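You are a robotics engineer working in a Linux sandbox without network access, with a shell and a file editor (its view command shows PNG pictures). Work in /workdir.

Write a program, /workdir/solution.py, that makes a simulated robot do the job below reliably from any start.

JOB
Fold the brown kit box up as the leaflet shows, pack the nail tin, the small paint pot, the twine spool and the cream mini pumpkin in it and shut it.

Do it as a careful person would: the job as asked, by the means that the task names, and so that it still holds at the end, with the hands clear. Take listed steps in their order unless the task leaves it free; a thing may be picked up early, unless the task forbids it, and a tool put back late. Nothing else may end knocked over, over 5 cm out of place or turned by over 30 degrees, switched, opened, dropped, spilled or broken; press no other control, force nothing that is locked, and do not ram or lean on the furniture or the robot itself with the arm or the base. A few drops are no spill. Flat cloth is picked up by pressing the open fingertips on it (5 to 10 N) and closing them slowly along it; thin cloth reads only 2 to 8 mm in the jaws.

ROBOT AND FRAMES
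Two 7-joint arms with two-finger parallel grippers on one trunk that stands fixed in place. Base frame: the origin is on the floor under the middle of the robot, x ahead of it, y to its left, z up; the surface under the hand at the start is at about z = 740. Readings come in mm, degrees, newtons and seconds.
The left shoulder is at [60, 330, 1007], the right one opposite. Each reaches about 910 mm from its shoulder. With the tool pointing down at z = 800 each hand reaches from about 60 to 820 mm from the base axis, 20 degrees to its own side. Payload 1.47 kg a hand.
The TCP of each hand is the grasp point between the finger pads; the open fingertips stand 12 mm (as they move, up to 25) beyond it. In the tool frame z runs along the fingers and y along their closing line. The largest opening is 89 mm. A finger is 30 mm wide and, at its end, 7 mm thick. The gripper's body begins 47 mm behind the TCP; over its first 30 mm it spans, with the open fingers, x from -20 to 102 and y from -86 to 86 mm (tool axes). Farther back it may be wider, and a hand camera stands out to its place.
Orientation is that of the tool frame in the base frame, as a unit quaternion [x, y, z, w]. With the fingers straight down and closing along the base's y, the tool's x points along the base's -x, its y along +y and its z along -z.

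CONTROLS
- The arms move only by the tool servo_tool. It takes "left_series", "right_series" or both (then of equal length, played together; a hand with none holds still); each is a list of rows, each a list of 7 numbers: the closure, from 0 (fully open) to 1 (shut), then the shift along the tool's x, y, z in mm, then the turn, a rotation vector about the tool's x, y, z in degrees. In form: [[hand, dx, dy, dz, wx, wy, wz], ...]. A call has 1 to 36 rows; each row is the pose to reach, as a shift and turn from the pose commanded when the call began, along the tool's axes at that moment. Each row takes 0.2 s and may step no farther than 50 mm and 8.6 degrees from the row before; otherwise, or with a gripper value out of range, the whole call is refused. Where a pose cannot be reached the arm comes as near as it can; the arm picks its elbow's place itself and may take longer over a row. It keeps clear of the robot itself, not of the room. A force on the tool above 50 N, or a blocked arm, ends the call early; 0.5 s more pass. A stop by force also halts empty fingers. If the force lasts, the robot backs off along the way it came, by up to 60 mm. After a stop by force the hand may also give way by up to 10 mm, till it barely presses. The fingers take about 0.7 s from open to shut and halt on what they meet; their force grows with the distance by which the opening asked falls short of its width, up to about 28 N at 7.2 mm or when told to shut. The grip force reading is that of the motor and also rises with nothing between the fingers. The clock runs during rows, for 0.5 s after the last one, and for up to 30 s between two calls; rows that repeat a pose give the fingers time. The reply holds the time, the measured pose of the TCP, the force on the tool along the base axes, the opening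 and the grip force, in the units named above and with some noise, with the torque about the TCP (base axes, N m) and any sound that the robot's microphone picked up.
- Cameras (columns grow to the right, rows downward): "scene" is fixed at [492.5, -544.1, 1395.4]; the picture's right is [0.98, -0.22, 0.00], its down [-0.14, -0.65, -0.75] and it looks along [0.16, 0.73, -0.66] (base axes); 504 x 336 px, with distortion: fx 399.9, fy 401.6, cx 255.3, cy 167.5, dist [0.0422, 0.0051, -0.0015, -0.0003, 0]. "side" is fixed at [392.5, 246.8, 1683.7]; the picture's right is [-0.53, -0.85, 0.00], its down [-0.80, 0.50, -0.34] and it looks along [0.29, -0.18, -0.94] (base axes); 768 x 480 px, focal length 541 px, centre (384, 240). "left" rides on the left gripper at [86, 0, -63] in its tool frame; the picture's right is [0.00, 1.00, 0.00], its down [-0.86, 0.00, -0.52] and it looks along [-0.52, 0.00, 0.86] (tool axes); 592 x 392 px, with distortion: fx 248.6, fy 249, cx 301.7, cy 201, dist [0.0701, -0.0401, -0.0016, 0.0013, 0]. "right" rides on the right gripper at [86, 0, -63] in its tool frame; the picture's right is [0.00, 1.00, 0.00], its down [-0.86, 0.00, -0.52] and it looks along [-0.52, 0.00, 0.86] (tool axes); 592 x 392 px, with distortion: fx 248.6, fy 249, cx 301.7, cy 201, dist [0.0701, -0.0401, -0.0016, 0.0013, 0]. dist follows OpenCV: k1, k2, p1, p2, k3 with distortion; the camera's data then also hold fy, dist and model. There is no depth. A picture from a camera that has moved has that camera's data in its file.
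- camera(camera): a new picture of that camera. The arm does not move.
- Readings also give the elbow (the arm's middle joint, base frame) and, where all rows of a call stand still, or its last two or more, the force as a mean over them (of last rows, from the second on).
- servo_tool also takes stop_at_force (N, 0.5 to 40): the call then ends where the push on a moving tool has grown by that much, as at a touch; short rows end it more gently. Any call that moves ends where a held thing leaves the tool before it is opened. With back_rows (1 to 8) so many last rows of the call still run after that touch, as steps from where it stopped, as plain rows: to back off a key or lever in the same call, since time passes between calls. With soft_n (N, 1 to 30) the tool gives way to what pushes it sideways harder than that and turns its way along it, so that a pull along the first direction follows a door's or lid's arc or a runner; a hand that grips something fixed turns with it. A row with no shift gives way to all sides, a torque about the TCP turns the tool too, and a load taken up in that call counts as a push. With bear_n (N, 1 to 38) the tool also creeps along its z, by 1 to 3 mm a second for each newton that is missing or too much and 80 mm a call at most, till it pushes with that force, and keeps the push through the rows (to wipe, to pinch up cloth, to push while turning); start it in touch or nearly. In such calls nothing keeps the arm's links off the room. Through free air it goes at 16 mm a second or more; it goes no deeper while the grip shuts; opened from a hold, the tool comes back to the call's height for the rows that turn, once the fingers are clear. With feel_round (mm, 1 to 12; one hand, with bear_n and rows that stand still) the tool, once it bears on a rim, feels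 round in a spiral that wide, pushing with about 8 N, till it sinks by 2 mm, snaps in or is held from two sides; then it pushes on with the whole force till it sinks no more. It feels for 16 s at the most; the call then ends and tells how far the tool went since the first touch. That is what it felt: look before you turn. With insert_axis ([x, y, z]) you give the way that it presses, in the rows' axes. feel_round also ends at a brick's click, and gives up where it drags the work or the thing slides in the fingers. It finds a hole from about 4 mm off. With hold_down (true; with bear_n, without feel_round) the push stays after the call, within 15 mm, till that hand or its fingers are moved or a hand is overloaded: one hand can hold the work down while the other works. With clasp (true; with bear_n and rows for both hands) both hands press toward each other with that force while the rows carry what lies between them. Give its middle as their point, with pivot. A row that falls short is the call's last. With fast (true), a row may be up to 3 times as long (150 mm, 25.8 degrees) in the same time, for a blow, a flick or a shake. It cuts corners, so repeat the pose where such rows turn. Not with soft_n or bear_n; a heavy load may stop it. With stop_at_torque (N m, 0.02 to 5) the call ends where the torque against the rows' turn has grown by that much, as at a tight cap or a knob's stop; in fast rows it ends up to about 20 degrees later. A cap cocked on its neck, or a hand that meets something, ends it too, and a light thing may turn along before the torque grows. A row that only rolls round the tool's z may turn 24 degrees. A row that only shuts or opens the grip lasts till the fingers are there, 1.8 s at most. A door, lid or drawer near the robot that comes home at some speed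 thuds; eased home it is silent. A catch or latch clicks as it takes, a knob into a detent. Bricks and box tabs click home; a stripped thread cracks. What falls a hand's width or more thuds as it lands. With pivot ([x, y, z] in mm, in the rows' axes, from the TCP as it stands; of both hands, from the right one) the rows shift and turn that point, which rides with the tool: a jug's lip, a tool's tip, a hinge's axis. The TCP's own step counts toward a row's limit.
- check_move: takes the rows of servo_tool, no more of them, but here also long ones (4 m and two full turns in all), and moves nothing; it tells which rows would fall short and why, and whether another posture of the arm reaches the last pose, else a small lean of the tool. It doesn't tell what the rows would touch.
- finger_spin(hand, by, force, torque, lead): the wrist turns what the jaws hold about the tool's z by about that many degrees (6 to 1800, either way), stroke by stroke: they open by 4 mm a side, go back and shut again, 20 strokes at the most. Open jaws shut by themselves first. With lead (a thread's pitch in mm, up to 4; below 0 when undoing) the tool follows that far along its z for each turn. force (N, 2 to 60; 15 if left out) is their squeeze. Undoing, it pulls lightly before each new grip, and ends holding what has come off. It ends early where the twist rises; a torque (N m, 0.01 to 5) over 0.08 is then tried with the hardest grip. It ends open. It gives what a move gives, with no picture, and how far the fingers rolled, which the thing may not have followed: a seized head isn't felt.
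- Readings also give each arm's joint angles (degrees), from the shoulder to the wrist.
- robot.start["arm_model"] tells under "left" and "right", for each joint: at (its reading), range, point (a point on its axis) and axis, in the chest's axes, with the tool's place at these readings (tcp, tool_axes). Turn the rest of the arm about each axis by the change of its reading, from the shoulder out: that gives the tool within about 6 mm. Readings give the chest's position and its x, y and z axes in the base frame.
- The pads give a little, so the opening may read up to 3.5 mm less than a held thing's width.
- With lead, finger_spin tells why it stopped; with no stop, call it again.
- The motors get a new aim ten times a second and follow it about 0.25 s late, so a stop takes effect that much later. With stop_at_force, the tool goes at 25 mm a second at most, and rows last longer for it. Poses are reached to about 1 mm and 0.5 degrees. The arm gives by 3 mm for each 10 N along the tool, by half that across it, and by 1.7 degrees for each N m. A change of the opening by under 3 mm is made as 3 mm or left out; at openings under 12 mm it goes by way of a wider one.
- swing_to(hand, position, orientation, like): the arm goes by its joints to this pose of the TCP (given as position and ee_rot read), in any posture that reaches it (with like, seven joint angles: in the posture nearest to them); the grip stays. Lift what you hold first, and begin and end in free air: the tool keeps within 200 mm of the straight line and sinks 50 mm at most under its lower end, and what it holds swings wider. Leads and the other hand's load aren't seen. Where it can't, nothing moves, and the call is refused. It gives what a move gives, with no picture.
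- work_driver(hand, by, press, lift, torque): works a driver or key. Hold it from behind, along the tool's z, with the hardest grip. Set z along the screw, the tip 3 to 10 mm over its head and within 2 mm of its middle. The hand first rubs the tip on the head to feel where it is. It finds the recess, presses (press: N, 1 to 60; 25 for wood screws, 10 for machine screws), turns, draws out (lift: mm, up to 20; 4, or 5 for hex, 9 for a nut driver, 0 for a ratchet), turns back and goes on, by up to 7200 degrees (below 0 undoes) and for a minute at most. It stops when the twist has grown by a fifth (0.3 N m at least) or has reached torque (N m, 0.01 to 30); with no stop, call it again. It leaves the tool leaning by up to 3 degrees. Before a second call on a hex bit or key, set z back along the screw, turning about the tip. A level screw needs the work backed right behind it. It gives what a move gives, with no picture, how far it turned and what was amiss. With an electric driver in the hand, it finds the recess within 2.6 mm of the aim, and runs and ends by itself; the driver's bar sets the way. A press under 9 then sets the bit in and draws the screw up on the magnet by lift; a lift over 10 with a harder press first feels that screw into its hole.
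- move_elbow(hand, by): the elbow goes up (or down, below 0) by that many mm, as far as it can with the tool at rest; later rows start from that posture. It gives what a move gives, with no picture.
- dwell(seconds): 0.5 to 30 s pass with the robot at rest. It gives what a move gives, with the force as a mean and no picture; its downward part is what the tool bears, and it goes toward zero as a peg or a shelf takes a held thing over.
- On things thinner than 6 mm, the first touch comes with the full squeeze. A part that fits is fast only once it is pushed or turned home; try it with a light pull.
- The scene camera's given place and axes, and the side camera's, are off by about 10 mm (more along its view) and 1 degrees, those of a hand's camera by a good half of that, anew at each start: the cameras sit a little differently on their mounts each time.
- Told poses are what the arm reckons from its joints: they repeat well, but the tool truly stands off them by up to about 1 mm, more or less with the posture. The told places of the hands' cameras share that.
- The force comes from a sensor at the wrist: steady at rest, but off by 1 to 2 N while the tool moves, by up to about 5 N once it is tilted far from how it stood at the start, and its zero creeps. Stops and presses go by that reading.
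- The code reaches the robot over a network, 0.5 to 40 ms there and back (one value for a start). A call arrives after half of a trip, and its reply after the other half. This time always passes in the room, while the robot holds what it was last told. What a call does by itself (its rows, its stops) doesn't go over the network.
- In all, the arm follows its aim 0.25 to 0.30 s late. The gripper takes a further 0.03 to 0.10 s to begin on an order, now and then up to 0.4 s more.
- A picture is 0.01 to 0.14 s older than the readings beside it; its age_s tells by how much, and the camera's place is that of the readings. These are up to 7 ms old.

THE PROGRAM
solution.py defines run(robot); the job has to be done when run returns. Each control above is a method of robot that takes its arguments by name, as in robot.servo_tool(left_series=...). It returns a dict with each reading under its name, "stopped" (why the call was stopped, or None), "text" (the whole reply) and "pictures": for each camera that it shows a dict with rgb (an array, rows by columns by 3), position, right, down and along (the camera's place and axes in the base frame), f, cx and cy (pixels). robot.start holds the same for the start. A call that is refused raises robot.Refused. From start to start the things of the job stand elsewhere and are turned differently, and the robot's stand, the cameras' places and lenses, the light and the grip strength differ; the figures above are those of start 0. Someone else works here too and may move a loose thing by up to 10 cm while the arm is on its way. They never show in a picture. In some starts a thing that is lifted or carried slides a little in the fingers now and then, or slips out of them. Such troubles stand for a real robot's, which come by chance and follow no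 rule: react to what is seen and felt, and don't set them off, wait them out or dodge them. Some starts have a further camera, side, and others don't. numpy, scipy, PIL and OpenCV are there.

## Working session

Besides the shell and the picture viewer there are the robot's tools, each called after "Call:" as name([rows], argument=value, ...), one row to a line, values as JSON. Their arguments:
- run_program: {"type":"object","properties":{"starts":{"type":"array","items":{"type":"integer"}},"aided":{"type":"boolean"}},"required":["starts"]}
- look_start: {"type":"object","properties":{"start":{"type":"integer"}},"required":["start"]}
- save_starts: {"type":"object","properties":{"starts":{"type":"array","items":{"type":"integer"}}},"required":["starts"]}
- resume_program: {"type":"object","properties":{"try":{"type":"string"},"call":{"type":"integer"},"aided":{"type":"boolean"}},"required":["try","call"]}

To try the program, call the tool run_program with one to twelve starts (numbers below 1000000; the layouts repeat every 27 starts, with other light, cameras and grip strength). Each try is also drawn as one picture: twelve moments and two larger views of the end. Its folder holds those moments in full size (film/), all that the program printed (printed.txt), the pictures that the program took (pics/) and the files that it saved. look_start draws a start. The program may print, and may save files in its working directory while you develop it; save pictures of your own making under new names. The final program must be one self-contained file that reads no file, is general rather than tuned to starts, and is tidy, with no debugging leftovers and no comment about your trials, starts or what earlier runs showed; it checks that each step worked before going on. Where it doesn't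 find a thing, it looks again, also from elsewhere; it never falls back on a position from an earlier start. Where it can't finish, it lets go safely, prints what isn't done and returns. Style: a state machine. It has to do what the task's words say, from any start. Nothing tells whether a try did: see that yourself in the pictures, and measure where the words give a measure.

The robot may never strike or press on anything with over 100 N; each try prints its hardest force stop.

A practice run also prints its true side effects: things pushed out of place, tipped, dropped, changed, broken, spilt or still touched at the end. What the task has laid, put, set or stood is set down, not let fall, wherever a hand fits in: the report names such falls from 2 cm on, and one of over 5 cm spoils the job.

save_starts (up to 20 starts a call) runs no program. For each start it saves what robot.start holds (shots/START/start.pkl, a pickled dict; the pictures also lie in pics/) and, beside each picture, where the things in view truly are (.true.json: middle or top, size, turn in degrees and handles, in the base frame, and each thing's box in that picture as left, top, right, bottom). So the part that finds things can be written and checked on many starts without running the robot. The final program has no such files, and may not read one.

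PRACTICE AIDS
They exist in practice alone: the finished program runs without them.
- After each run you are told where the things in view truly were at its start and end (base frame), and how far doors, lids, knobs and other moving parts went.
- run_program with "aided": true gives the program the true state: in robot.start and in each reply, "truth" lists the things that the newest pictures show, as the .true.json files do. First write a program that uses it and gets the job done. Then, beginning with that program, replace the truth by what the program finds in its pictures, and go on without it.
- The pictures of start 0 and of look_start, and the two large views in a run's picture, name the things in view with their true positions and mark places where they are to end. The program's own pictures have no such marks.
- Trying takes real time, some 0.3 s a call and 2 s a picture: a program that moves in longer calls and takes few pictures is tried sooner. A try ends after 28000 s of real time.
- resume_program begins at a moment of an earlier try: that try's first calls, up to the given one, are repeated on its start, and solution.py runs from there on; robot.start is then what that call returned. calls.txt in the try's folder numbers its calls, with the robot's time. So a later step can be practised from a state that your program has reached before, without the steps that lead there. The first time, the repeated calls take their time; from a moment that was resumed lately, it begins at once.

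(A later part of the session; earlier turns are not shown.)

```bash
cd /workdir; cp solution.py dev/fallback_088.py; cp -r dev dev_088; sed -n 1,620p solution.py
```

```text
import re
from collections import Counter, namedtuple
from contextlib import suppress
from functools import partial
from itertools import combinations, product

import cv2
import numpy as np
from scipy.optimize import least_squares, linear_sum_assignment
from scipy.spatial.transform import Rotation

TABLE = 740.0
HANDS = ("left", "right")
U, V, Z = np.eye(3)
OPEN, WRIST, REACH = 88.9, 247.0, 690.0
SHOULDERS = {"left": np.array([60.0, 330.0]), "right": np.array([60.0, -330.0])}


class Trouble(Exception):
    """A step did not work."""


def require(condition, complaint):
    if not condition:
        raise Trouble(complaint)


# ---------------------------------------------------------------- geometry

def sind(degrees):
    return np.sin(np.radians(degrees))


def cosd(degrees):
    return np.cos(np.radians(degrees))


def unit(vector):
    vector = np.asarray(vector, float)
    return vector / np.linalg.norm(vector)


def turn(axis, degrees):
    return Rotation.from_rotvec(unit(axis) * np.radians(degrees)).as_matrix()


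def bearing_of(vector):
    return np.degrees(np.arctan2(vector[1], vector[0]))


def between(bearing, other):
    return abs((bearing - other + 180) % 360 - 180)


def leaning(toward, degrees):
    """The fingers' direction when the hand's top leans toward a level direction."""
    return -Z * cosd(degrees) - unit(toward) * sind(degrees)


def steps(first, last, most):
    return np.linspace(first, last, int(np.ceil(abs(last - first) / most)) + 1)


def fingertip(width):
    """How far the fingertips stand beyond the TCP at this opening."""
    return np.sqrt(55.0 ** 2 - (width / 2 - 9) ** 2) - 29.9


class Pose:
    """A TCP pose in the base frame, with the jaws' opening."""

    def __init__(self, position, axes, width):
        self.position, self.axes, self.width = np.array(position, float), np.array(axes, float), width

    def shifted(self, by):
        return Pose(self.position + by, self.axes, self.width)

    def back(self, distance):
        """Drawn back along the fingers."""
        return self.shifted(-distance * self.axes[:, 2])

    def opened(self, width):
        return Pose(self.position, self.axes, width)

    def height(self):
        """How high the fingertips are over the table."""
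        return self.position[2] + self.axes[2, 2] * fingertip(self.width) - TABLE

    def spin(self, other):
        return Rotation.from_matrix(self.axes.T @ other.axes).as_rotvec(degrees=True)

    def near(self, other):
        return np.linalg.norm(other.position - self.position) < 12 and np.linalg.norm(self.spin(other)) < 8

    def toward(self, other, part):
        return Pose(self.position + part * (other.position - self.position),
                    self.axes @ Rotation.from_rotvec(part * self.spin(other), degrees=True).as_matrix(),
                    self.width + part * (other.width - self.width))

    def longest_step(self, goal, done, pace):
        """The share of the way to a goal that the next row may cover."""
        distance, rise = np.linalg.norm(goal.position - self.position), goal.height() - self.height()
        if rise < distance / 2:
            pace = min(pace, np.interp(self.height() + done * rise, [75, 130], [13, 45]))
        return 1 / max(distance / pace, np.linalg.norm(self.spin(goal)) / 7.5, 1)


class Frame:
    """Axes on the table. For the box: u across it, v toward its lid, z up. It may be mirrored."""

    def __init__(self, x, y, heading, mirror=1):
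        self.origin, self.heading, self.mirror = np.array([x, y, TABLE]), heading, mirror
        self.axes = turn(Z, heading) @ np.diag([1.0, mirror, 1.0])

    def to_base(self, points):
        return self.origin + np.asarray(points, float) @ self.axes.T

    def moved(self, by, heading=0.0):
        return Frame(*self.to_base(by)[:2], self.heading + heading, self.mirror)

    def from_base(self, points):
        return (np.asarray(points, float) - self.origin) @ self.axes

    def pose(self, point, along, camera, width=0.0, finger=None):
        """Puts the fingertips' middle at a point, or the pad's end of the finger on the side `finger`."""
        z = unit(self.axes @ along)
        x = self.axes @ camera
        x = unit(x - z * (x @ z))
        y = np.cross(z, x)
        position = self.to_base(point) - z * fingertip(width)
        if finger is not None:
            position -= y * np.sign(y @ (self.axes @ finger)) * width / 2
        return Pose(position, np.column_stack([x, y, z]), width)


# ---------------------------------------------------------------- the arms

class Arms:
    """Moves the hands through poses and keeps the newest readings."""

    def __init__(self, robot):
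        self.robot, self.reading = robot, robot.start
        self.aim = {hand: self.measured(hand) for hand in HANDS}
        self.carrying, self.bearing, self.clicks = None, None, 0

    def measured(self, hand):
        axes = Rotation.from_quat(self.reading[hand + "_ee_rot"]).as_matrix()
        return Pose(self.reading[hand + "_position"], axes, self.width(hand))

    def width(self, hand):
        return float(np.clip(self.reading[hand + "_gripper_width"], 0, OPEN))

    def force(self, hand):
        return np.array(self.reading[hand + "_force"], float)

    def take_stock(self, *hands):
        """Lets the next rows start from where these hands really are."""
        for hand in hands:
            self.aim[hand] = self.measured(hand).opened(self.aim[hand].width)

    def _rows(self, paths, pace):
        """Splits paths of equal length into rows that go in step. Near the table the hands go gently."""
        rows = {hand: [] for hand in paths}
        last = {hand: self.aim[hand] for hand in paths}
        for goals in zip(*paths.values()):
            goals, done = dict(zip(paths, goals)), 0.0
            parts = []
            while done < 1 - 1e-6:
                done += min(last[hand].longest_step(goal, done, pace) for hand, goal in goals.items())
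                parts.append(done)
            for hand, goal in goals.items():
                rows[hand] += [last[hand].toward(goal, part / done) for part in parts]
            last = goals
        return rows

    def _row(self, hand, pose):
        start = self.aim[hand]
        closure = np.clip(1 - pose.width / OPEN, 0, 1)
        return [float(value) for value in (closure, *((pose.position - start.position) @ start.axes), *start.spin(pose))]

    def move_both(self, paths, pace=45.0, **options):
        """Plays the paths; `pace` is the longest step of a row. Tells why it stopped, or None."""
        rows = self._rows(paths, pace)
        while any(rows.values()):
            series = {hand: [self._row(hand, pose) for pose in poses[:36]] for hand, poses in rows.items()}
            spun = np.max([np.linalg.norm(np.array(part)[:, 4:], axis=1) for part in series.values()], axis=0)
            count = int(np.argmax(spun > 90)) if spun.max() > 90 else len(spun)
            self.reading = self.robot.servo_tool(
                **{hand + "_series": part[:count] for hand, part in series.items()}, **options)
            self.clicks += sum(line.count("click") for line in self.reading["text"].splitlines() if "heard" in line)
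            stopped, before = self.reading["stopped"], dict(self.aim)
            if not stopped:
                self.aim.update({hand: poses[count - 1] for hand, poses in rows.items()})
                if "out of reach" in self.reading["text"]:
                    self.take_stock(*rows)
                    require(all(self.aim[hand].near(poses[-1]) for hand, poses in rows.items()), "a pose is out of reach")
                rows = {hand: poses[count:] for hand, poses in rows.items()}
                continue
            self.take_stock(*(rows if "as was asked" in stopped else HANDS))
            if "as was asked" in stopped:
                return stopped
            if "left the tool" not in stopped or self.carrying:
                raise Trouble(stopped)
            row = int(re.search(r"row (\d+)", stopped).group(1)) - 1
            left = len(next(iter(rows.values()))) - row
            rows = self._rows({hand: rows[hand][row:] if hand in rows else [before[hand]] * left for hand in HANDS}, pace)
        return None

    def move(self, hand, *poses, **options):
        return self.move_both({hand: list(poses)}, **options)

    def jaws(self, hand, width):
        return self.move(hand, self.aim[hand].opened(width))

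    def bear(self, hand, force):
        """Presses straight down with this force and keeps pressing while the other hand works."""
        down = (-Z @ self.aim[hand].axes).tolist()
        self.move(hand, *[self.aim[hand]] * 7, bear_n=force, insert_axis=down, hold_down=True)
        self.bearing = hand

    def ease(self):
        """Ends such a press."""
        hand, self.bearing = self.bearing, None
        self.move(hand, self.aim[hand].shifted(12 * Z), self.aim[hand].shifted(40 * Z))
        self.take_stock(hand)

    def wait(self, seconds):
        self.reading = self.robot.dwell(seconds=seconds)

    def posture(self, hand, pose):
        """Joint angles of a relaxed, elbow-up posture for a pose."""
        side = 1 if hand == "left" else -1
        wrist = pose.position - WRIST * pose.axes[:, 2]
        ahead, inward = wrist[0] - 60, 330 - side * wrist[1]
        bearing = bearing_of((ahead, inward))
        camera = bearing_of((pose.axes[0, 0], -side * pose.axes[1, 0]))
        reach = np.hypot(ahead, inward)
        shoulder = np.interp(reach, [300, 600, 700], [-8, 38, 60])
        elbow = np.interp(reach, [300, 600, 700], [163, 95, 55])
        return [bearing, shoulder, 0.0, elbow, 0.0, 180 - shoulder - elbow, (bearing - camera + 180) % 360 - 180]

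    def twisted(self, hand):
        """Whether the shoulder has wound up or the wrist has flipped over on its way."""
        joints = self.reading[hand + "_joint angles"]
        return abs(joints[0]) > 120 or abs(joints[4]) > 95 or joints[5] < 0

    def swing(self, hand, pose):
        orientation = Rotation.from_matrix(pose.axes).as_quat()
        try:
            self.reading = self.robot.swing_to(hand=hand, position=pose.position.tolist(), orientation=orientation.tolist(),
                                               like=[float(angle) for angle in self.posture(hand, pose)])
        except self.robot.Refused:
            self.move(hand, pose.opened(self.aim[hand].width))
        else:
            self.take_stock(hand)

# ---------------------------------------------------------------- the box's shape

SIDE_HINGE, END_HINGE, EAR_HINGE, CARD, WALL = 86.5, 81.5, 78.3, 3.0, 48.0


def both_halves(half):
    return half + [(-u, v) for u, v in half[::-1]]


def cut_blank():
    """The flat blank's panels: name -> (parent, a point on the crease, the way out from it, outline)."""
    panels = {
        "bottom": (None, (0, 0), (0, 1), both_halves([(86.5, -81.5), (86.5, 81.5)])),
        "front wall": ("bottom", (0, -81.5), (0, -1), both_halves([(87, -81.5), (87, -129.5)])),
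        "wall top": ("front wall", (0, -129.5), (0, -1), both_halves([(87, -129.5), (87, -136.2)])),
        "inner wall": ("wall top", (0, -136.2), (0, -1), both_halves(
            [(83.5, -136.2), (80.5, -182), (64, -182), (62, -185), (32, -185), (30, -182)])),
        "back wall": ("bottom", (0, 81.5), (0, 1), both_halves([(85, 81.5), (85, 129.7)])),
        "lid": ("back wall", (0, 129.7), (0, 1), both_halves([(82, 129.7), (82, 282.8)])),
        "flap": ("lid", (0, 282.8), (0, 1), both_halves([(75.5, 282.8), (65.5, 323)])),
    }
    for name, sign in (("near", -1), ("far", 1)):
        def sided(outline):
            return [(sign * u, v) for u, v in outline]

        panels[name + " side"] = ("bottom", (sign * 86.5, 0), (sign, 0),
                                  sided([(86.5, -78.3), (135, -78.3), (135, 78.3), (86.5, 78.3)]))
        for end, out, tip in (("front", -1, 138.3), ("back", 1, 133)):
            ear = [(89.5, 78.3), (132, 78.3), (132, tip - 16), (122, tip), (93, tip), (89.5, tip - 4)]
            panels[f"{name} {end} ear"] = (name + " side", (0, out * 78.3), (0, out),
                                           sided([(u, out * v) for u, v in ear]))
        panels[name + " wing"] = ("lid", (sign * 82, 0), (sign, 0), sided(
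            [(82, 137), (92, 141), (101, 147), (111, 162), (122, 181), (122, 263), (82, 276)]))
    return panels


PANELS = cut_blank()


def rim_points(outline, spacing=5.0):
    """Points along an outline, halfway through the card, and the outline's direction at each."""
    points, directions = [], []
    corners = np.column_stack([outline, np.full(len(outline), CARD / 2)])
    for first, last in zip(corners, np.roll(corners, -1, axis=0)):
        count = max(int(np.linalg.norm(last - first) / spacing), 1)
        for part in (np.arange(count) + 0.5) / count:
            points.append(first + part * (last - first))
            directions.append(unit(last - first))
    return np.array(points), np.array(directions)


RIMS = {name: rim_points(panel[3]) for name, panel in PANELS.items()}


def fold_up(frame, angles):
    """Where the panels are at these angles: name -> (matrix, shift), from the flat blank to the base frame."""
    placed = {None: (frame.axes, frame.origin)}
    for name, (parent, crease, out, _) in PANELS.items():
        matrix, shift = placed[parent]
        fold, pivot = turn((out[1], -out[0], 0), angles.get(name, 0)), np.array([*crease, CARD / 2])
        placed[name] = (matrix @ fold, shift + matrix @ (pivot - fold @ pivot))
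    del placed[None]
    return placed


# ---------------------------------------------------------------- pictures

class View:
    """A picture, where it was taken from, and how its camera sits wrong on its mount."""

    def __init__(self, camera, picture, error, balance):
        self.camera, self.error = camera, error
        self.position = np.array(picture["position"], float)
        self.axes = np.column_stack([picture[axis] for axis in ("right", "down", "along")])
        self.focal = np.array([picture["f"], picture.get("fy", picture["f"])])
        self.centre = np.array([picture["cx"], picture["cy"]])
        self.distortion = np.array(picture.get("dist", np.zeros(5)), float)
        self.rgb = cv2.GaussianBlur(picture["rgb"].astype(np.float32), (0, 0), 0.7) * np.float32(balance)

    def place(self, error=None):
        error = self.error if error is None else error
        return self.position + self.axes @ error[:3], self.axes @ Rotation.from_rotvec(error[3:], degrees=True).as_matrix()

    def project(self, points, error=None):
        position, axes = self.place(error)
        local = (np.asarray(points, float) - position) @ axes
        x, y = np.moveaxis(np.clip(local[..., :2] / np.maximum(local[..., 2:], 1), -1.7, 1.7), -1, 0)
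        k1, k2, p1, p2, k3 = self.distortion
        r = np.minimum(x * x + y * y, 2.4)
        gain = 1 + r * (k1 + r * (k2 + r * k3))
        bent = [x * gain + 2 * p1 * x * y + p2 * (r + 2 * x * x), y * gain + p1 * (r + 2 * y * y) + 2 * p2 * x * y]
< truncated 48 characters >cal + self.centre

    def on_level(self, pixels, height):
        """The points at this height over the table that these pixels show."""
        position, axes = self.place()
        flat = cv2.undistortPoints(((pixels - self.centre) / self.focal).reshape(-1, 1, 2), np.eye(3), self.distortion)
        rays = np.column_stack([flat.reshape(-1, 2), np.ones(len(pixels))]) @ axes.T
        return position + rays * (TABLE + height - position[2]) / np.minimum(rays[:, 2:], -0.01)

    def shows(self, pixels, margin=3):
        return np.all((pixels > margin) & (pixels < np.array(self.rgb.shape[1::-1]) - 1 - margin), axis=-1)

    def colours(self, pixels):
        return cv2.remap(self.rgb, pixels.astype(np.float32), None, cv2.INTER_LINEAR)

    def silhouette(self, placed):
        mask = np.zeros(self.rgb.shape[:2], np.uint8)
        for name, (matrix, shift) in placed.items():
            for face in (-CARD / 2, CARD / 2):
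                pixels = self.project((RIMS[name][0] + face * Z) @ matrix.T + shift)
                cv2.fillPoly(mask, [np.round(8 * pixels).astype(np.int32)], 1, shift=3)
        return mask


def greenness(rgb):
    return (rgb[..., 1] - rgb[..., 0]) / (rgb[..., 1] + 10)


def warmth(rgb):
    return (rgb[..., 0] - rgb[..., 2]) / (rgb[..., 1] + 10)


def is_table(rgb):
    return (greenness(rgb) > 0.05) & (rgb[..., 1] > 45) & (warmth(rgb) < 0.14)


def is_card(rgb):
    return (warmth(rgb) > 0.17) & (greenness(rgb) < 0.05) & (rgb[..., 0] > 70)


def table_grid(step, height=0.0, near=330, far=1000, right=-520, left=640):
    x, y = np.meshgrid(np.arange(near, far, step), np.arange(right, left, step), indexing="ij")
    return np.stack([x, y, np.full(x.shape, TABLE + height)], axis=-1).astype(float)


class Eyes:
    """Takes pictures and fits the box's model to them."""

    def __init__(self, robot):
        self.robot = robot
        self.cameras = list(robot.start["pictures"])
        self.errors = {camera: np.zeros(6) for camera in self.cameras}
        self.balance = {}
        self.edge = None

    def view(self, camera, picture=None):
        picture = picture or self.robot.camera(camera=camera)["pictures"][camera]
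        if camera not in self.balance:
            raw = View(camera, picture, self.errors[camera], 1)
            pixels = raw.project(table_grid(12, 0, 460, 860, -230, 370))
            rgb = raw.colours(pixels)[raw.shows(pixels)]
            rgb = rgb[(rgb[:, 1] > 60) & (rgb[:, 1] < 245) & (rgb[:, 1] > 1.03 * rgb[:, 2])]
            if len(rgb) < 150:
                return raw
            table = np.median(rgb[greenness(rgb) > np.percentile(greenness(rgb), 80) - 0.03], axis=0)
            self.balance[camera] = np.array([0.89, 1, 0.87]) * table[1] / table
        return View(camera, picture, self.errors[camera], self.balance[camera])

    def rough_box(self, views, angles, mirrors=(1, -1), step=4):
        """Slides the box's shape over a map of the table. The result is good to a centimetre or two."""
        grid = table_grid(step, CARD, 150, 1050, -600, 750)
        green, card = np.zeros((2, *grid.shape[:2]), np.float32)
        for view in views:
            rgb = view.colours(view.project(grid))
            green, card = green + is_table(rgb), card + is_card(rgb)
        evidence = (card - green) / np.maximum(card + green, 1)
        evidence[grid[..., 0] < 400] = 0
        best, half = (-np.inf,), 352 // step
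        for heading in range(-60, 61, 4):
            for mirror in mirrors:
                shape = np.zeros((2 * half + 1,) * 2, np.uint8)
                for name, (matrix, shift) in fold_up(Frame(0, 0, heading, mirror), angles).items():
                    corners = (RIMS[name][0] @ matrix.T + shift)[:, 1::-1]
                    cv2.fillPoly(shape, [np.round(corners / step + half).astype(np.int32)], 1)
                ring = cv2.dilate(shape, np.ones((11, 11), np.uint8)) - shape
                weights = np.float32(shape / shape.sum() - ring / ring.sum())
                score = cv2.filter2D(evidence, -1, weights, borderType=cv2.BORDER_CONSTANT)
                peak = np.unravel_index(score.argmax(), score.shape)
                if score[peak] > best[0]:
                    best = (score[peak], Frame(*grid[peak][:2], heading, mirror))
        return best[1] if best[0] > 0.6 else None

    def outline(self, view, placed, reach):
        """Looks for the card's outline near where the model puts it, up to `reach` mm away.

        Gives a list of (panel, points on the flat blank, outward normals, pixels found, mm per pixel), and how
        many points were looked for on each panel.
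        """
        mask, matches, sought = view.silhouette(placed), [], {}
        for name, (matrix, shift) in placed.items():
            flat, directions = RIMS[name]
            points = flat @ matrix.T + shift
            pixels = view.project(points)
            along = view.project(points + directions @ matrix.T) - pixels
            normals = along[:, ::-1] * [1, -1] / (np.linalg.norm(along, axis=1, keepdims=True) + 1e-9)
            scale = (points - view.position) @ view.axes[:, 2] / view.focal[0]

            def covered(distance):
                spots = pixels + normals * (distance * (1.5 + 2.5 / scale))[:, None]
                return cv2.remap(mask, spots[None].astype(np.float32), None, cv2.INTER_NEAREST)[0] > 0

            ahead, behind = covered(1), covered(-1)
            keep = (ahead != behind) & ~np.where(ahead, covered(-2.2), covered(2.2)) & view.shows(pixels, 6) & (scale > 0.2)
            normals = normals * np.where(ahead, -1, 1)[:, None]
            face = np.sign(np.sum((view.project(points + matrix[:, 2]) - pixels) * normals, axis=1))
            flat = flat + CARD / 2 * face[:, None] * Z
            flat, normals, scale = flat[keep], normals[keep], scale[keep]
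            if not keep.any():
                continue
            pixels = view.project(flat @ matrix.T + shift)
            span = int(2 * max(reach / np.median(scale), 2.5)) + 5
            offsets = np.arange(-span, span + 1) / 2
            rgb = view.colours(pixels[:, None] + offsets[:, None] * normals[:, None])
            over_floor = view.on_level(pixels + 3 * normals, 0)[:, :1] < (self.edge.origin[0] if self.edge else 0)
            tan = rgb[..., 0] - rgb[..., 2] + 0.5 * over_floor * rgb[..., 0]
            drop = tan[:, :-4] - tan[:, 4:]
            valid = is_card(rgb[:, :-8]) & (rgb[:, 8:, 1] > 45) & (over_floor | is_table(rgb[:, 8:]))
            merit = drop[:, 2:-2] * valid * np.exp(-(offsets[4:-4] / span * 2) ** 2 / 2)
            rows, peak = np.arange(len(flat)), merit.argmax(axis=1) + 2
            before, at, after = (drop[rows, peak + shift] for shift in (-1, 0, 1))
            found = offsets[peak + 2] + np.clip((before - after) / np.minimum(before - 2 * at + after, -1e-3), -1, 1) / 4
            good = merit.max(axis=1) > 12
            sought[name] = len(flat)
            matches.append((name, flat[good], normals[good], (pixels + found[:, None] * normals)[good], scale[good]))
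        return matches, sought

    def fit(self, views, frame, angles, creases=(), calibrate=(), reaches=(14, 7, 4)):
        """Moves the box, the named creases and the named cameras' mounts till the model's outline meets the pictures.

        Gives the frame, the angles, and for each view the share of the outline that was met.
        """
        def unpack(x):
            moved = Frame(*(frame.origin[:2] + x[:2]), frame.heading + x[2], frame.mirror)
            folded = {**angles, **{name: angles.get(name, 0) + by for name, by in zip(creases, x[3:])}}
            return moved, folded, dict(zip(calibrate, x[3 + len(creases):].reshape(-1, 6)))

        def misses(x):
            moved, folded, errors = unpack(x)
            placed, gaps = fold_up(moved, folded), []
            for view, (matches, _) in zip(views, outlines):
                points = [flat @ placed[name][0].T + placed[name][1] for name, flat, *_ in matches]
                normals, pixels = (np.concatenate([match[k] for match in matches] + [np.zeros((0, 2))]) for k in (2, 3))
                seen = view.project(np.concatenate(points + [np.zeros((0, 3))]), errors.get(view.camera))
                gaps.append(np.sum((seen - pixels) * normals, axis=1))
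            return gaps

        x = np.concatenate([np.zeros(3 + len(creases)), *[self.errors[camera] for camera in calibrate]])
        slack = np.array([60, 60, 20] + [40] * len(creases) + [6, 6, 8, 0.7, 0.7, 0.7] * len(calibrate))
        for reach in reaches:
            outlines = [self.outline(view, fold_up(*unpack(x)[:2]), reach) for view in views]
            x = least_squares(lambda x: np.concatenate([*misses(x), x / slack]), x, loss="cauchy",
                              f_scale=max(reach / 6, 0.7), x_scale=slack, max_nfev=12, diff_step=None).x
            for camera, error in unpack(x)[2].items():
                self.errors[camera][:] = error
        met = [np.sum(np.abs(gaps) < 1.3) / max(sum(sought.values()), 1) for gaps, (_, sought) in zip(misses(x), outlines)]
        return *unpack(x)[:2], met

    def support(self, views, frame, angles):
        """How well the pictures bear out the model: outline points that are met count for it, the others against."""
        outlines = [self.outline(view, fold_up(frame, angles), 4) for view in views]
        return sum(sum(len(match[1]) for match in matches) - 0.3 * sum(sought.values()) for matches, sought in outlines)

    def likeliest(self, views, frame, angles, crease, others):
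        """A crease's expected angle, unless the pictures clearly speak for one of the others."""
        supports = {angle: self.support(views, frame, {**angles, crease: angle}) for angle in others}
        supports[angles.get(crease, 0)] = self.support(views, frame, angles) + 25
        return max(supports, key=supports.get)

    def find_edge(self, views):
        """The table's near edge, as a frame on it with its first axis pointing in over the table."""
        points = []
        for view in views:
            grid = table_grid(1, 0, 340, 500, -220, 380)[:, ::6]
            pixels = view.project(grid)
            rgb, shown = view.colours(pixels), view.shows(pixels)
            green = cv2.blur(greenness(rgb), (1, 3))
            rise = (green[6:] - green[:-6]) * (is_table(rgb[6:]) & ~is_card(rgb[:-6]) | is_table(rgb[6:]) & (rgb[:-6, :, 1] < 0.85 * rgb[6:, :, 1]))
            rise *= shown[6:] & shown[:-6] & (rgb[:-6, :, 1] > 45)
            for column in np.flatnonzero(rise.max(axis=0) > 0.08):
                peak = rise[:, column].argmax()
                near = slice(max(peak - 4, 0), peak + 5)
                weights = np.maximum(rise[near, column] - rise[peak, column] / 2, 0)
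                points.append(np.average(grid[3:-3][near, column, :2], axis=0, weights=weights))
        if len(points) < 30:
            return None
        x, y = np.array(points).T
        start = x[np.argmax((np.abs(x - x[:, None]) < 4).sum(axis=1))]
        at, slope = least_squares(lambda line: line[0] + line[1] * y - x, [start, 0], loss="cauchy").x
        return Frame(at, 0, -np.degrees(np.arctan(slope)))


# ---------------------------------------------------------------- the things to pack

Size = namedtuple("Size", "radius height rim")  # rim: the height of the outline that shows from above
THINGS = {
    "nail tin": Size(24.5, 26.0, 26.0),
    "small paint pot": Size(20.0, 35.0, 35.0),
    "twine spool": Size(22.5, 34.0, 34.0),
    "cream mini pumpkin": Size(22.5, 33.0, 21.0),
}
CELL = 1.5
Fall = namedtuple("Fall", "score place level tilt bearing")  # level: of its foot; tilt and bearing: of its axis


def ramp(value, none, full):
    return np.clip((value - none) / (full - none), 0, 1)


def round_mean(image, inner, outer, pattern=np.ones_like):
    """The mean of a map over a ring about each cell; `pattern` weighs it by the direction."""
    reach = int(outer / CELL) + 1
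    x, y = np.mgrid[-reach:reach + 1, -reach:reach + 1] * CELL
    ring = ramp(np.hypot(x, y), inner - CELL, inner) * ramp(np.hypot(x, y), outer + CELL, outer)
    return cv2.filter2D(np.float32(image), -1, np.float32(ring * pattern(np.arctan2(y, x)) / ring.sum()))


def grid_about(place, reach):
    return table_grid(CELL, 0, place[0] - reach, place[0] + reach, place[1] - reach, place[1] + reach)


def apart(grid, places):
    """The cells that lie clear of things standing at these places."""
    clear = np.ones(grid.shape[:-1], bool)
    for place in places:
        clear &= np.linalg.norm(grid[..., :2] - place, axis=-1) > 32
    return clear


def likeness(view, name, grid, in_box):
    """For each cell of a grid on the table: how much the picture looks like this thing standing there."""
    radius, _, rim = THINGS[name]
    pixels = view.project(grid + rim * Z)
    rgb = view.colours(pixels)
    dx, dy = np.gradient(np.dstack([np.log(rgb[..., 1] + 15), 4 * greenness(rgb), warmth(rgb)]), axis=(0, 1))
    strongest = cv2.dilate((dx * dx + dy * dy).sum(axis=2), np.ones((3, 3), np.uint8)) + 0.0006
    score = (round_mean((dx * dx - dy * dy).sum(axis=2) / strongest, radius, radius, lambda a: np.cos(2 * a))
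             + round_mean(2 * (dx * dy).sum(axis=2) / strongest, radius, radius, lambda a: np.sin(2 * a)))
    score *= ramp(round_mean(view.shows(pixels) & (rgb[..., 0] > 55), 0, radius), 0.75, 0.9)
    ground = is_table(rgb) | (rgb.min(axis=2) > 235) | in_box
    score *= ramp(round_mean(ground, radius + 8, radius + 18), 0.15, 0.4)
    warm = round_mean(warmth(rgb), 9, radius - 5)
    if name == "twine spool":
        return score * ramp(warm, 0.22, 0.32) * ramp(warm, 1.1, 0.9)
    top = warmth(view.colours(view.project(grid + 31 * Z)))
    stem = ramp(cv2.dilate(round_mean(top, 0, 2.5), np.ones((5, 5), np.uint8)) - round_mean(top, 8, 13), 0.08, 0.2)
    pale = ramp(warm, 0.3, 0.2) * ramp(round_mean(is_table(rgb) & (rgb[..., 1] < 190), 0, radius - 4), 0.6, 0.3)
    return score * pale * (0.3 + stem if name == "cream mini pumpkin" else 1 - 0.7 * stem)


def find_things(views, names, grid, box, taken=(), least=0.45):
    """The places (x, y) of the named things that these pictures show on the table or in the box."""
    in_box = np.all(np.abs(box.from_base(grid)[..., :2]) < 110, axis=-1)
    maps = np.array([np.max([likeness(view, name, grid, in_box) for view in views], axis=0) for name in names])
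    maps *= apart(grid, taken)
    best, spots = maps.max(axis=0), []
    while best.max() > least and len(spots) < 8:
        distance = np.linalg.norm(grid - grid[np.unravel_index(best.argmax(), best.shape)], axis=-1)
        spots.append(distance < 9)
        best[distance < 36] = 0
    scores = np.array([[scored[spot].max() for spot in spots] for scored in maps]).reshape(len(names), -1)
    found = {}
    for row, column in zip(*linear_sum_assignment(scores, maximize=True)):
        if scores[row, column] > least:
```

Call:
run_program(starts=[119,120,121,122,123,124,125,126,127,128,129,130])

```text
start 119: the program ran to its end; ended at 611 s after 353 calls; force stops 0; side effects: none; picture: runs/088_start119/film.png
truly, at the start (base frame, mm): brown kit box middle [626.0, 138.0, 741.0], turned 176.0 degrees; nail tin middle [862.0, 126.0, 753.0], turned 128.0 degrees; brown kit box inside top [626.0, 137.0, 743.0], turned 176.0 degrees; small paint pot middle [818.0, -27.0, 757.0], turned 43.0 degrees; twine spool middle [838.0, -103.0, 757.0], turned 112.0 degrees; cream mini pumpkin middle [808.0, -196.0, 758.0], turned -117.0 degrees; brown kit box right front ear middle [522.0, 253.0, 741.0], turned to -0.0 degrees (shut 90.0, open 0.0); brown kit box right side middle [515.0, 145.0, 741.0], turned to 0.0 degrees (shut 90.0, open 0.0); brown kit box front wall middle [633.0, 244.0, 741.0], turned to -0.0 degrees (shut 90.0, open 0.0); brown kit box wall top middle [634.0, 271.0, 741.0], turned to -0.0 degrees (shut 90.0, open 0.0); brown kit box inner wall middle [636.0, 298.0, 741.0], turned to 0.0 degrees (shut 90.0, open 0.0); brown kit box right lid wing middle [512.0, -64.0, 741.0], turned to 0.0 degrees (shut 90.0, open 0.0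); brown kit box right back ear middle [509.0, 40.0, 741.0], turned to 0.0 degrees (shut 90.0, open 0.0); brown kit box lid flap middle [606.0, -163.0, 741.0], turned to 0.0 degrees (shut 90.0, open 0.0); brown kit box lid middle [612.0, -68.0, 741.0], turned to 0.0 degrees (shut 90.0, open 0.0); stake side middle [635.0, 500.0, 769.0], turned -90.0 degrees
truly, at the end (base frame, mm): brown kit box inside top [509.0, 68.0, 743.0], turned 179.0 degrees; brown kit box wall top middle [511.0, 148.0, 790.0], turned to 79.8 degrees (shut 90.0, open 0.0); brown kit box front wall middle [511.0, 152.0, 766.0], turned to 89.5 degrees (shut 90.0, open 0.0); brown kit box inner wall middle [511.0, 144.0, 767.0], turned to 99.2 degrees (shut 90.0, open 0.0); brown kit box lid flap middle [511.0, 141.0, 767.0], turned to 90.1 degrees (shut 90.0, open 0.0); brown kit box lid middle [509.0, 65.0, 788.0], turned to 90.3 degrees (shut 90.0, open 0.0); brown kit box back wall middle [508.0, -12.0, 766.0], turned to 90.7 degrees (shut 90.0, open 0.0); brown kit box left lid wing middle [592.0, 66.0, 770.0], turned to 87.7 degrees (shut 90.0, open 0.0); brown kit box left side middle [596.0, 68.0, 766.0], turned to 89.3 degrees (shut 90.0, open 0.0); brown kit box right lid wing middle [427.0, 70.0, 770.0], turned to 87.7 degrees (shut 90.0, open 0.0); brown kit box right side middle [423.0, 72.0, 766.0], turned to 89.5 degrees (shut 90.0, open 0.0); stake side middle [635.0, 500.0, 769.0], turned -90.0 degrees; wheel rack middle [635.0, 530.0, 748.0], turned -90.0 degrees; large wheel middle [577.0, 560.0, 775.0], turned 180.0 degrees; small wheel middle [687.0, 560.0, 769.0], turned 0.0 degrees
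truly, parts that move: brown kit box right front ear turns from 90 (shut) to 0 (open) degrees: -0 at the start, -0 to 146.6 on the way, 89.6 at the end; brown kit box right side turns from 90 (shut) to 0 (open) degrees: 0 at the start, 0 to 132.5 on the way, 89.5 at the end; brown kit box front wall turns from 90 (shut) to 0 (open) degrees: -0 at the start, -0 to 90.3 on the way, 89.5 at the end; brown kit box wall top turns from 90 (shut) to 0 (open) degrees: -0 at the start, -0 to 82.1 on the way, 79.8 at the end; brown kit box inner wall turns from 90 (shut) to 0 (open) degrees: 0 at the start, 0 to 111.6 on the way, 99.2 at the end; brown kit box right lid wing turns from 90 (shut) to 0 (open) degrees: 0 at the start, 0 to 126.1 on the way, 87.7 at the end; brown kit box right back ear turns from 90 (shut) to 0 (open) degrees: 0 at the start, 0 to 168.6 on the way, 95.9 at the end; brown kit box lid flap turns from 90 (shut) to 0 (open) degrees: 0 at the start, 0 to 139.8 on the way, 90.1 at the end
The box is folded, packed and shut.

start 120: the program ran to its end; ended at 663 s after 396 calls; force stops 0; side effects: none; picture: runs/088_start120/film.png
truly, at the start (base frame, mm): brown kit box middle [594.0, -2.0, 741.0], turned 21.0 degrees; nail tin middle [836.0, 32.0, 753.0], turned -34.0 degrees; brown kit box inside top [594.0, 0.0, 743.0], turned 21.0 degrees; small paint pot middle [761.0, 181.0, 757.0], turned 152.0 degrees; twine spool middle [831.0, -187.0, 757.0], turned 125.0 degrees; cream mini pumpkin middle [738.0, -250.0, 758.0], turned -85.0 degrees; brown kit box left front ear middle [529.0, -142.0, 741.0], turned to -0.0 degrees (shut 90.0, open 0.0); brown kit box left lid wing middle [426.0, 158.0, 741.0], turned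 to 0.0 degrees (shut 90.0, open 0.0); brown kit box inner wall middle [651.0, -151.0, 741.0], turned to 0.0 degrees (shut 90.0, open 0.0); brown kit box wall top middle [642.0, -126.0, 741.0], turned to -0.0 degrees (shut 90.0, open 0.0); brown kit box lid middle [521.0, 191.0, 741.0], turned to -0.0 degrees (shut 90.0, open 0.0); brown kit box lid flap middle [486.0, 281.0, 741.0], turned to 0.0 degrees (shut 90.0, open 0.0); brown kit box front wall middle [632.0, -101.0, 741.0], turned to -0.0 degrees (shut 90.0, open 0.0); brown kit box left back ear middle [453.0, 57.0, 741.0], turned to 0.0 degrees (shut 90.0, open 0.0); brown kit box back wall middle [556.0, 97.0, 741.0], turned to -0.0 degrees (shut 90.0, open 0.0); brown kit box right lid wing middle [613.0, 230.0, 741.0], turned to 0.0 degrees (shut 90.0, open 0.0)
truly, at the end (base frame, mm): brown kit box inside top [508.0, -67.0, 743.0], turned 1.0 degrees; brown kit box wall top middle [510.0, -147.0, 790.0], turned to 80.4 degrees (shut 90.0, open 0.0); brown kit box front wall middle [510.0, -150.0, 766.0], turned to 89.5 degrees (shut 90.0, open 0.0); brown kit box inner wall middle [510.0, -143.0, 767.0], turned to 98.7 degrees (shut 90.0, open 0.0); brown kit box lid flap middle [509.0, -140.0, 768.0], turned to 90.2 degrees (shut 90.0, open 0.0); brown kit box lid middle [508.0, -64.0, 788.0], turned to 90.1 degrees (shut 90.0, open 0.0); brown kit box back wall middle [506.0, 13.0, 766.0], turned to 90.6 degrees (shut 90.0, open 0.0); brown kit box right lid wing middle [591.0, -65.0, 770.0], turned to 87.7 degrees (shut 90.0, open 0.0); brown kit box right side middle [595.0, -67.0, 766.0], turned to 89.3 degrees (shut 90.0, open 0.0); brown kit box left lid wing middle [425.0, -69.0, 770.0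], turned to 87.8 degrees (shut 90.0, open 0.0); brown kit box left side middle [421.0, -70.0, 766.0], turned to 89.8 degrees (shut 90.0, open 0.0); stake side middle [635.0, 400.0, 769.0], turned -90.0 degrees; wheel rack middle [635.0, 430.0, 748.0], turned -90.0 degrees; large wheel middle [577.0, 460.0, 775.0], turned 180.0 degrees; small wheel middle [687.0, 460.0, 769.0], turned 0.0 degrees; wagon pumpkin middle [795.0, 430.0, 766.0], turned -90.0 degrees
truly, parts that move: brown kit box left front ear turns from 90 (shut) to 0 (open) degrees: -0 at the start, -1.5 to 146.3 on the way, 89.6 at the end; brown kit box left lid wing turns from 90 (shut) to 0 (open) degrees: 0 at the start, 0 to 127 on the way, 87.8 at the end; brown kit box inner wall turns from 90 (shut) to 0 (open) degrees: 0 at the start, -0.6 to 111.3 on the way, 98.7 at the end; brown kit box wall top turns from 90 (shut) to 0 (open) degrees: -0 at the start, -0.9 to 82.7 on the way, 80.4 at the end; brown kit box lid turns from 90 (shut) to 0 (open) degrees: -0 at the start, -2.6 to 90.1 on the way, 90.1 at the end; brown kit box lid flap turns from 90 (shut) to 0 (open) degrees: 0 at the start, -1.4 to 139.8 on the way, 90.2 at the end; brown kit box front wall turns from 90 (shut) to 0 (open) degrees: -0 at the start, -0 to 90.5 on the way, 89.5 at the end; brown kit box left back ear turns from 90 (shut) to 0 (open) degrees: 0 at the start, -1.5 to 161.7 on the way, 93.6 at the end
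Trouble in front_wall: the front wall stands at only 0 degrees
Trouble in front_wall: the front wall stands at only 0 degrees
The box is folded, packed and shut.

start 121: the program ran to its end; ended at 648 s after 371 calls; force stops 0; side effects: none; picture: runs/088_start121/film.png
truly, at the start (base frame, mm): brown kit box middle [554.0, 136.0, 741.0], turned 180.0 degrees; nail tin middle [755.0, 171.0, 753.0], turned 50.0 degrees; brown kit box inside top [554.0, 134.0, 743.0], turned 180.0 degrees; small paint pot middle [803.0, 68.0, 757.0], turned 93.0 degrees; twine spool middle [797.0, -6.0, 757.0], turned 161.0 degrees; cream mini pumpkin middle [825.0, -103.0, 758.0], turned -151.0 degrees; brown kit box lid flap middle [553.0, -166.0, 741.0], turned to 0.0 degrees (shut 90.0, open 0.0); brown kit box lid middle [553.0, -70.0, 741.0], turned to 0.0 degrees (shut 90.0, open 0.0); brown kit box left lid wing middle [654.0, -74.0, 741.0], turned to 0.0 degrees (shut 90.0, open 0.0); brown kit box right lid wing middle [453.0, -74.0, 741.0], turned to 0.0 degrees (shut 90.0, open 0.0); brown kit box right front ear middle [443.0, 243.0, 741.0], turned to -0.0 degrees (shut 90.0, open 0.0); brown kit box right side middle [443.0, 136.0, 741.0], turned to 0.0 degrees (shut 90.0, open 0.0); brown kit box back wall middle [554.0, 30.0, 741.0], turned to -0.0 degrees (shut 90.0, open 0.0); brown kit box front wall middle [554.0, 242.0, 741.0], turned to -0.0 degrees (shut 90.0, open 0.0); brown kit box wall top middle [554.0, 269.0, 741.0], turned to -0.0 degrees (shut 90.0, open 0.0); brown kit box left back ear middle [664.0, 31.0, 741.0], turned to 0.0 degrees (shut 90.0, open 0.0)
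truly, at the end (base frame, mm): brown kit box inside top [507.0, 65.0, 743.0], turned 180.0 degrees; brown kit box wall top middle [508.0, 145.0, 790.0], turned to 79.8 degrees (shut 90.0, open 0.0); brown kit box front wall middle [508.0, 149.0, 766.0], turned to 89.5 degrees (shut 90.0, open 0.0); brown kit box inner wall middle [508.0, 142.0, 767.0], turned to 99.2 degrees (shut 90.0, open 0.0); brown kit box lid flap middle [508.0, 138.0, 767.0], turned to 90.0 degrees (shut 90.0, open 0.0); brown kit box lid middle [507.0, 62.0, 788.0], turned to 90.3 degrees (shut 90.0, open 0.0); brown kit box back wall middle [506.0, -14.0, 766.0], turned to 90.7 degrees (shut 90.0, open 0.0); brown kit box left lid wing middle [590.0, 65.0, 770.0], turned to 87.7 degrees (shut 90.0, open 0.0); brown kit box left side middle [594.0, 66.0, 766.0], turned to 89.3 degrees (shut 90.0, open 0.0); brown kit box right lid wing middle [424.0, 66.0, 770.0], turned to 87.7 degrees (shut 90.0, open 0.0); brown kit box right side middle [420.0, 67.0, 766.0], turned to 89.5 degrees (shut 90.0, open 0.0); stake side middle [585.0, 550.0, 769.0], turned -90.0 degrees; wheel rack middle [585.0, 580.0, 748.0], turned -90.0 degrees; kit box leaflet middle [973.0, 86.0, 873.0], turned -90.0 degrees; large wheel middle [527.0, 610.0, 775.0], turned 180.0 degrees
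truly, parts that move: brown kit box lid flap turns from 90 (shut) to 0 (open) degrees: 0 at the start, 0 to 139.9 on the way, 90 at the end; brown kit box lid turns from 90 (shut) to 0 (open) degrees: 0 at the start, -1.5 to 90.3 on the way, 90.3 at the end; brown kit box left lid wing turns from 90 (shut) to 0 (open) degrees: 0 at the start, 0 to 126.6 on the way, 87.7 at the end; brown kit box right lid wing turns from 90 (shut) to 0 (open) degrees: 0 at the start, -0.1 to 126.6 on the way, 87.7 at the end; brown kit box right front ear turns from 90 (shut) to 0 (open) degrees: -0 at the start, -0.6 to 146.4 on the way, 89.6 at the end; brown kit box right side turns from 90 (shut) to 0 (open) degrees: 0 at the start, 0 to 134.5 on the way, 89.5 at the end; brown kit box back wall turns from 90 (shut) to 0 (open) degrees: -0 at the start, -0.8 to 90.7 on the way, 90.7 at the end; brown kit box front wall turns from 90 (shut) to 0 (open) degrees: -0 at the start, -0 to 90.1 on the way, 89.5 at the end
Trouble in pick: stopped in row 7 (left hand): the held thing left the tool; the commanded pose is now the measured one
The box is folded, packed and shut.

start 122: the program ran to its end; ended at 598 s after 352 calls; force stops 0; side effects: none; picture: runs/088_start122/film.png
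truly, at the start (base frame, mm): brown kit box middle [577.0, 128.0, 741.0], turned 159.0 degrees; nail tin middle [814.0, 141.0, 753.0], turned -100.0 degrees; brown kit box inside top [576.0, 127.0, 743.0], turned 159.0 degrees; small paint pot middle [817.0, 226.0, 757.0], turned 43.0 degrees; twine spool middle [789.0, 30.0, 757.0], turned 63.0 degrees; cream mini pumpkin middle [696.0, -69.0, 758.0], turned 84.0 degrees; brown kit box lid flap middle [469.0, -154.0, 741.0], turned to 0.0 degrees (shut 90.0, open 0.0); brown kit box lid middle [503.0, -64.0, 741.0], turned to 0.0 degrees (shut 90.0, open 0.0); brown kit box right lid wing middle [408.0, -32.0, 741.0], turned to 0.0 degrees (shut 90.0, open 0.0); brown kit box right front ear middle [512.0, 268.0, 741.0], turned to -0.0 degrees (shut 90.0, open 0.0); brown kit box right side middle [473.0, 168.0, 741.0], turned to 0.0 degrees (shut 90.0, open 0.0); brown kit box left lid wing middle [596.0, -103.0, 741.0], turned to 0.0 degrees (shut 90.0, open 0.0); brown kit box back wall middle [539.0, 29.0, 741.0], turned to -0.0 degrees (shut 90.0, open 0.0); brown kit box right back ear middle [436.0, 69.0, 741.0], turned to 0.0 degrees (shut 90.0, open 0.0); brown kit box front wall middle [614.0, 227.0, 741.0], turned to -0.0 degrees (shut 90.0, open 0.0); brown kit box wall top middle [624.0, 253.0, 741.0], turned to -0.0 degrees (shut 90.0, open 0.0)
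truly, at the end (base frame, mm): brown kit box middle [510.0, 66.0, 741.0], turned 179.0 degrees; brown kit box inside top [510.0, 65.0, 743.0], turned 179.0 degrees; brown kit box wall top middle [511.0, 145.0, 790.0], turned to 78.6 degrees (shut 90.0, open 0.0); brown kit box lid flap middle [511.0, 137.0, 769.0], turned to 88.9 degrees (shut 90.0, open 0.0); brown kit box front wall middle [511.0, 148.0, 766.0], turned to 89.5 degrees (shut 90.0, open 0.0); brown kit box inner wall middle [511.0, 141.0, 767.0], turned to 100.4 degrees (shut 90.0, open 0.0); brown kit box lid middle [510.0, 61.0, 789.0], turned to 91.2 degrees (shut 90.0, open 0.0); brown kit box back wall middle [508.0, -16.0, 766.0], turned to 89.2 degrees (shut 90.0, open 0.0); brown kit box left lid wing middle [592.0, 62.0, 770.0], turned to 87.7 degrees (shut 90.0, open 0.0); brown kit box left side middle [596.0, 65.0, 766.0], turned to 89.2 degrees (shut 90.0, open 0.0); brown kit box right lid wing middle [427.0, 65.0, 770.0], turned to 87.7 degrees (shut 90.0, open 0.0); brown kit box right side middle [423.0, 68.0, 766.0], turned to 89.4 degrees (shut 90.0, open 0.0); stake side middle [585.0, 500.0, 769.0], turned -90.0 degrees; wheel rack middle [585.0, 530.0, 748.0], turned -90.0 degrees; large wheel middle [527.0, 560.0, 775.0], turned 180.0 degrees; small wheel middle [637.0, 560.0, 769.0], turned 0.0 degrees
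truly, parts that move: brown kit box lid flap turns from 90 (shut) to 0 (open) degrees: 0 at the start, 0 to 139.6 on the way, 88.9 at the end; brown kit box lid turns from 90 (shut) to 0 (open) degrees: 0 at the start, -2.4 to 91.2 on the way, 91.2 at the end; brown kit box right lid wing turns from 90 (shut) to 0 (open) degrees: 0 at the start, 0 to 126.4 on the way, 87.7 at the end; brown kit box right front ear turns from 90 (shut) to 0 (open) degrees: -0 at the start, -3.9 to 146.3 on the way, 89.6 at the end; brown kit box right side turns from 90 (shut) to 0 (open) degrees: 0 at the start, 0 to 136.4 on the way, 89.4 at the end; brown kit box left lid wing turns from 90 (shut) to 0 (open) degrees: 0 at the start, 0 to 126.9 on the way, 87.7 at the end; brown kit box back wall turns from 90 (shut) to 0 (open) degrees: -0 at the start, -0.3 to 90.8 on the way, 89.2 at the end; brown kit box right back ear turns from 90 (shut) to 0 (open) degrees: 0 at the start, -3.9 to 169 on the way, 90.2 at the end
The box is folded, packed and shut.

start 123: the program ran to its end; ended at 597 s after 353 calls; force stops 0; side effects: none; picture: runs/088_start123/film.png
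truly, at the start (base frame, mm): brown kit box middle [544.0, 51.0, 741.0], turned 169.0 degrees; nail tin middle [733.0, 9.0, 753.0], turned -32.0 degrees; brown kit box inside top [544.0, 50.0, 743.0], turned 169.0 degrees; small paint pot middle [772.0, 210.0, 757.0], turned -19.0 degrees; twine spool middle [787.0, 92.0, 757.0], turned 103.0 degrees; cream mini pumpkin middle [818.0, -106.0, 758.0], turned 15.0 degrees; brown kit box lid flap middle [488.0, -246.0, 741.0], turned to 0.0 degrees (shut 90.0, open 0.0); brown kit box lid middle [506.0, -151.0, 741.0], turned to 0.0 degrees (shut 90.0, open 0.0); brown kit box right lid wing middle [407.0, -136.0, 741.0], turned to 0.0 degrees (shut 90.0, open 0.0); brown kit box left lid wing middle [604.0, -173.0, 741.0], turned to 0.0 degrees (shut 90.0, open 0.0); brown kit box back wall middle [525.0, -53.0, 741.0], turned to -0.0 degrees (shut 90.0, open 0.0); brown kit box right back ear middle [416.0, -32.0, 741.0], turned to 0.0 degrees (shut 90.0, open 0.0); brown kit box left back ear middle [633.0, -73.0, 741.0], turned to 0.0 degrees (shut 90.0, open 0.0); brown kit box right front ear middle [455.0, 177.0, 741.0], turned to -0.0 degrees (shut 90.0, open 0.0); brown kit box right side middle [435.0, 72.0, 741.0], turned to 0.0 degrees (shut 90.0, open 0.0); brown kit box inner wall middle [574.0, 209.0, 741.0], turned to 0.0 degrees (shut 90.0, open 0.0)
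truly, at the end (base frame, mm): brown kit box middle [510.0, 70.0, 741.0], turned 180.0 degrees; brown kit box inside top [510.0, 69.0, 743.0], turned 180.0 degrees; brown kit box wall top middle [510.0, 149.0, 790.0], turned to 80.0 degrees (shut 90.0, open 0.0); brown kit box front wall middle [510.0, 152.0, 766.0], turned to 89.5 degrees (shut 90.0, open 0.0); brown kit box inner wall middle [510.0, 145.0, 767.0], turned to 99.1 degrees (shut 90.0, open 0.0); brown kit box lid flap middle [510.0, 141.0, 767.0], turned to 88.2 degrees (shut 90.0, open 0.0); brown kit box lid middle [510.0, 65.0, 788.0], turned to 91.9 degrees (shut 90.0, open 0.0); brown kit box back wall middle [509.0, -12.0, 766.0], turned to 89.1 degrees (shut 90.0, open 0.0); brown kit box left lid wing middle [592.0, 67.0, 770.0], turned to 87.7 degrees (shut 90.0, open 0.0); brown kit box left side middle [596.0, 70.0, 766.0], turned to 89.3 degrees (shut 90.0, open 0.0); brown kit box right lid wing middle [427.0, 68.0, 770.0], turned to 87.8 degrees (shut 90.0, open 0.0); brown kit box right side middle [423.0, 71.0, 766.0], turned to 89.7 degrees (shut 90.0, open 0.0); stake side middle [585.0, 550.0, 769.0], turned -90.0 degrees; wheel rack middle [585.0, 580.0, 748.0], turned -90.0 degrees; kit box leaflet middle [975.0, 100.0, 873.0], turned -88.0 degrees
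truly, parts that move: brown kit box lid flap turns from 90 (shut) to 0 (open) degrees: 0 at the start, 0 to 139.7 on the way, 88.2 at the end; brown kit box lid turns from 90 (shut) to 0 (open) degrees: 0 at the start, -1.6 to 91.9 on the way, 91.9 at the end; brown kit box right lid wing turns from 90 (shut) to 0 (open) degrees: 0 at the start, 0 to 126.8 on the way, 87.8 at the end; brown kit box left lid wing turns from 90 (shut) to 0 (open) degrees: 0 at the start, 0 to 126.1 on the way, 87.7 at the end; brown kit box back wall turns from 90 (shut) to 0 (open) degrees: -0 at the start, -0.6 to 90.8 on the way, 89.1 at the end; brown kit box right back ear turns from 90 (shut) to 0 (open) degrees: 0 at the start, -1.6 to 170.9 on the way, 89.5 at the end; brown kit box left back ear turns from 90 (shut) to 0 (open) degrees: 0 at the start, -1.1 to 169.7 on the way, 90 at the end; brown kit box right front ear turns from 90 (shut) to 0 (open) degrees: -0 at the start, -1.7 to 146.7 on the way, 89.6 at the end
The box is folded, packed and shut.

start 124: the program ran to its end; ended at 662 s after 399 calls; force stops 0; side effects: none; picture: runs/088_start124/film.png
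truly, at the start (base frame, mm): brown kit box middle [595.0, 48.0, 741.0], turned 20.0 degrees; nail tin middle [744.0, 214.0, 753.0], turned -7.0 degrees; brown kit box inside top [594.0, 50.0, 743.0], turned 20.0 degrees; small paint pot middle [813.0, -30.0, 757.0], turned -82.0 degrees; twine spool middle [806.0, 67.0, 757.0], turned -80.0 degrees; cream mini pumpkin middle [714.0, -199.0, 758.0], turned 131.0 degrees; brown kit box left lid wing middle [429.0, 211.0, 741.0], turned to 0.0 degrees (shut 90.0, open 0.0); brown kit box left back ear middle [455.0, 109.0, 741.0], turned to 0.0 degrees (shut 90.0, open 0.0); brown kit box lid middle [525.0, 242.0, 741.0], turned to 0.0 degrees (shut 90.0, open 0.0); brown kit box back wall middle [559.0, 148.0, 741.0], turned to -0.0 degrees (shut 90.0, open 0.0); brown kit box lid flap middle [492.0, 332.0, 741.0], turned to 0.0 degrees (shut 90.0, open 0.0); brown kit box right lid wing middle [618.0, 279.0, 741.0], turned to 0.0 degrees (shut 90.0, open 0.0); brown kit box left side middle [491.0, 10.0, 741.0], turned to 0.0 degrees (shut 90.0, open 0.0); brown kit box right back ear middle [663.0, 185.0, 741.0], turned to 0.0 degrees (shut 90.0, open 0.0); brown kit box left front ear middle [528.0, -90.0, 741.0], turned to -0.0 degrees (shut 90.0, open 0.0); brown kit box right side middle [699.0, 86.0, 741.0], turned to 0.0 degrees (shut 90.0, open 0.0)
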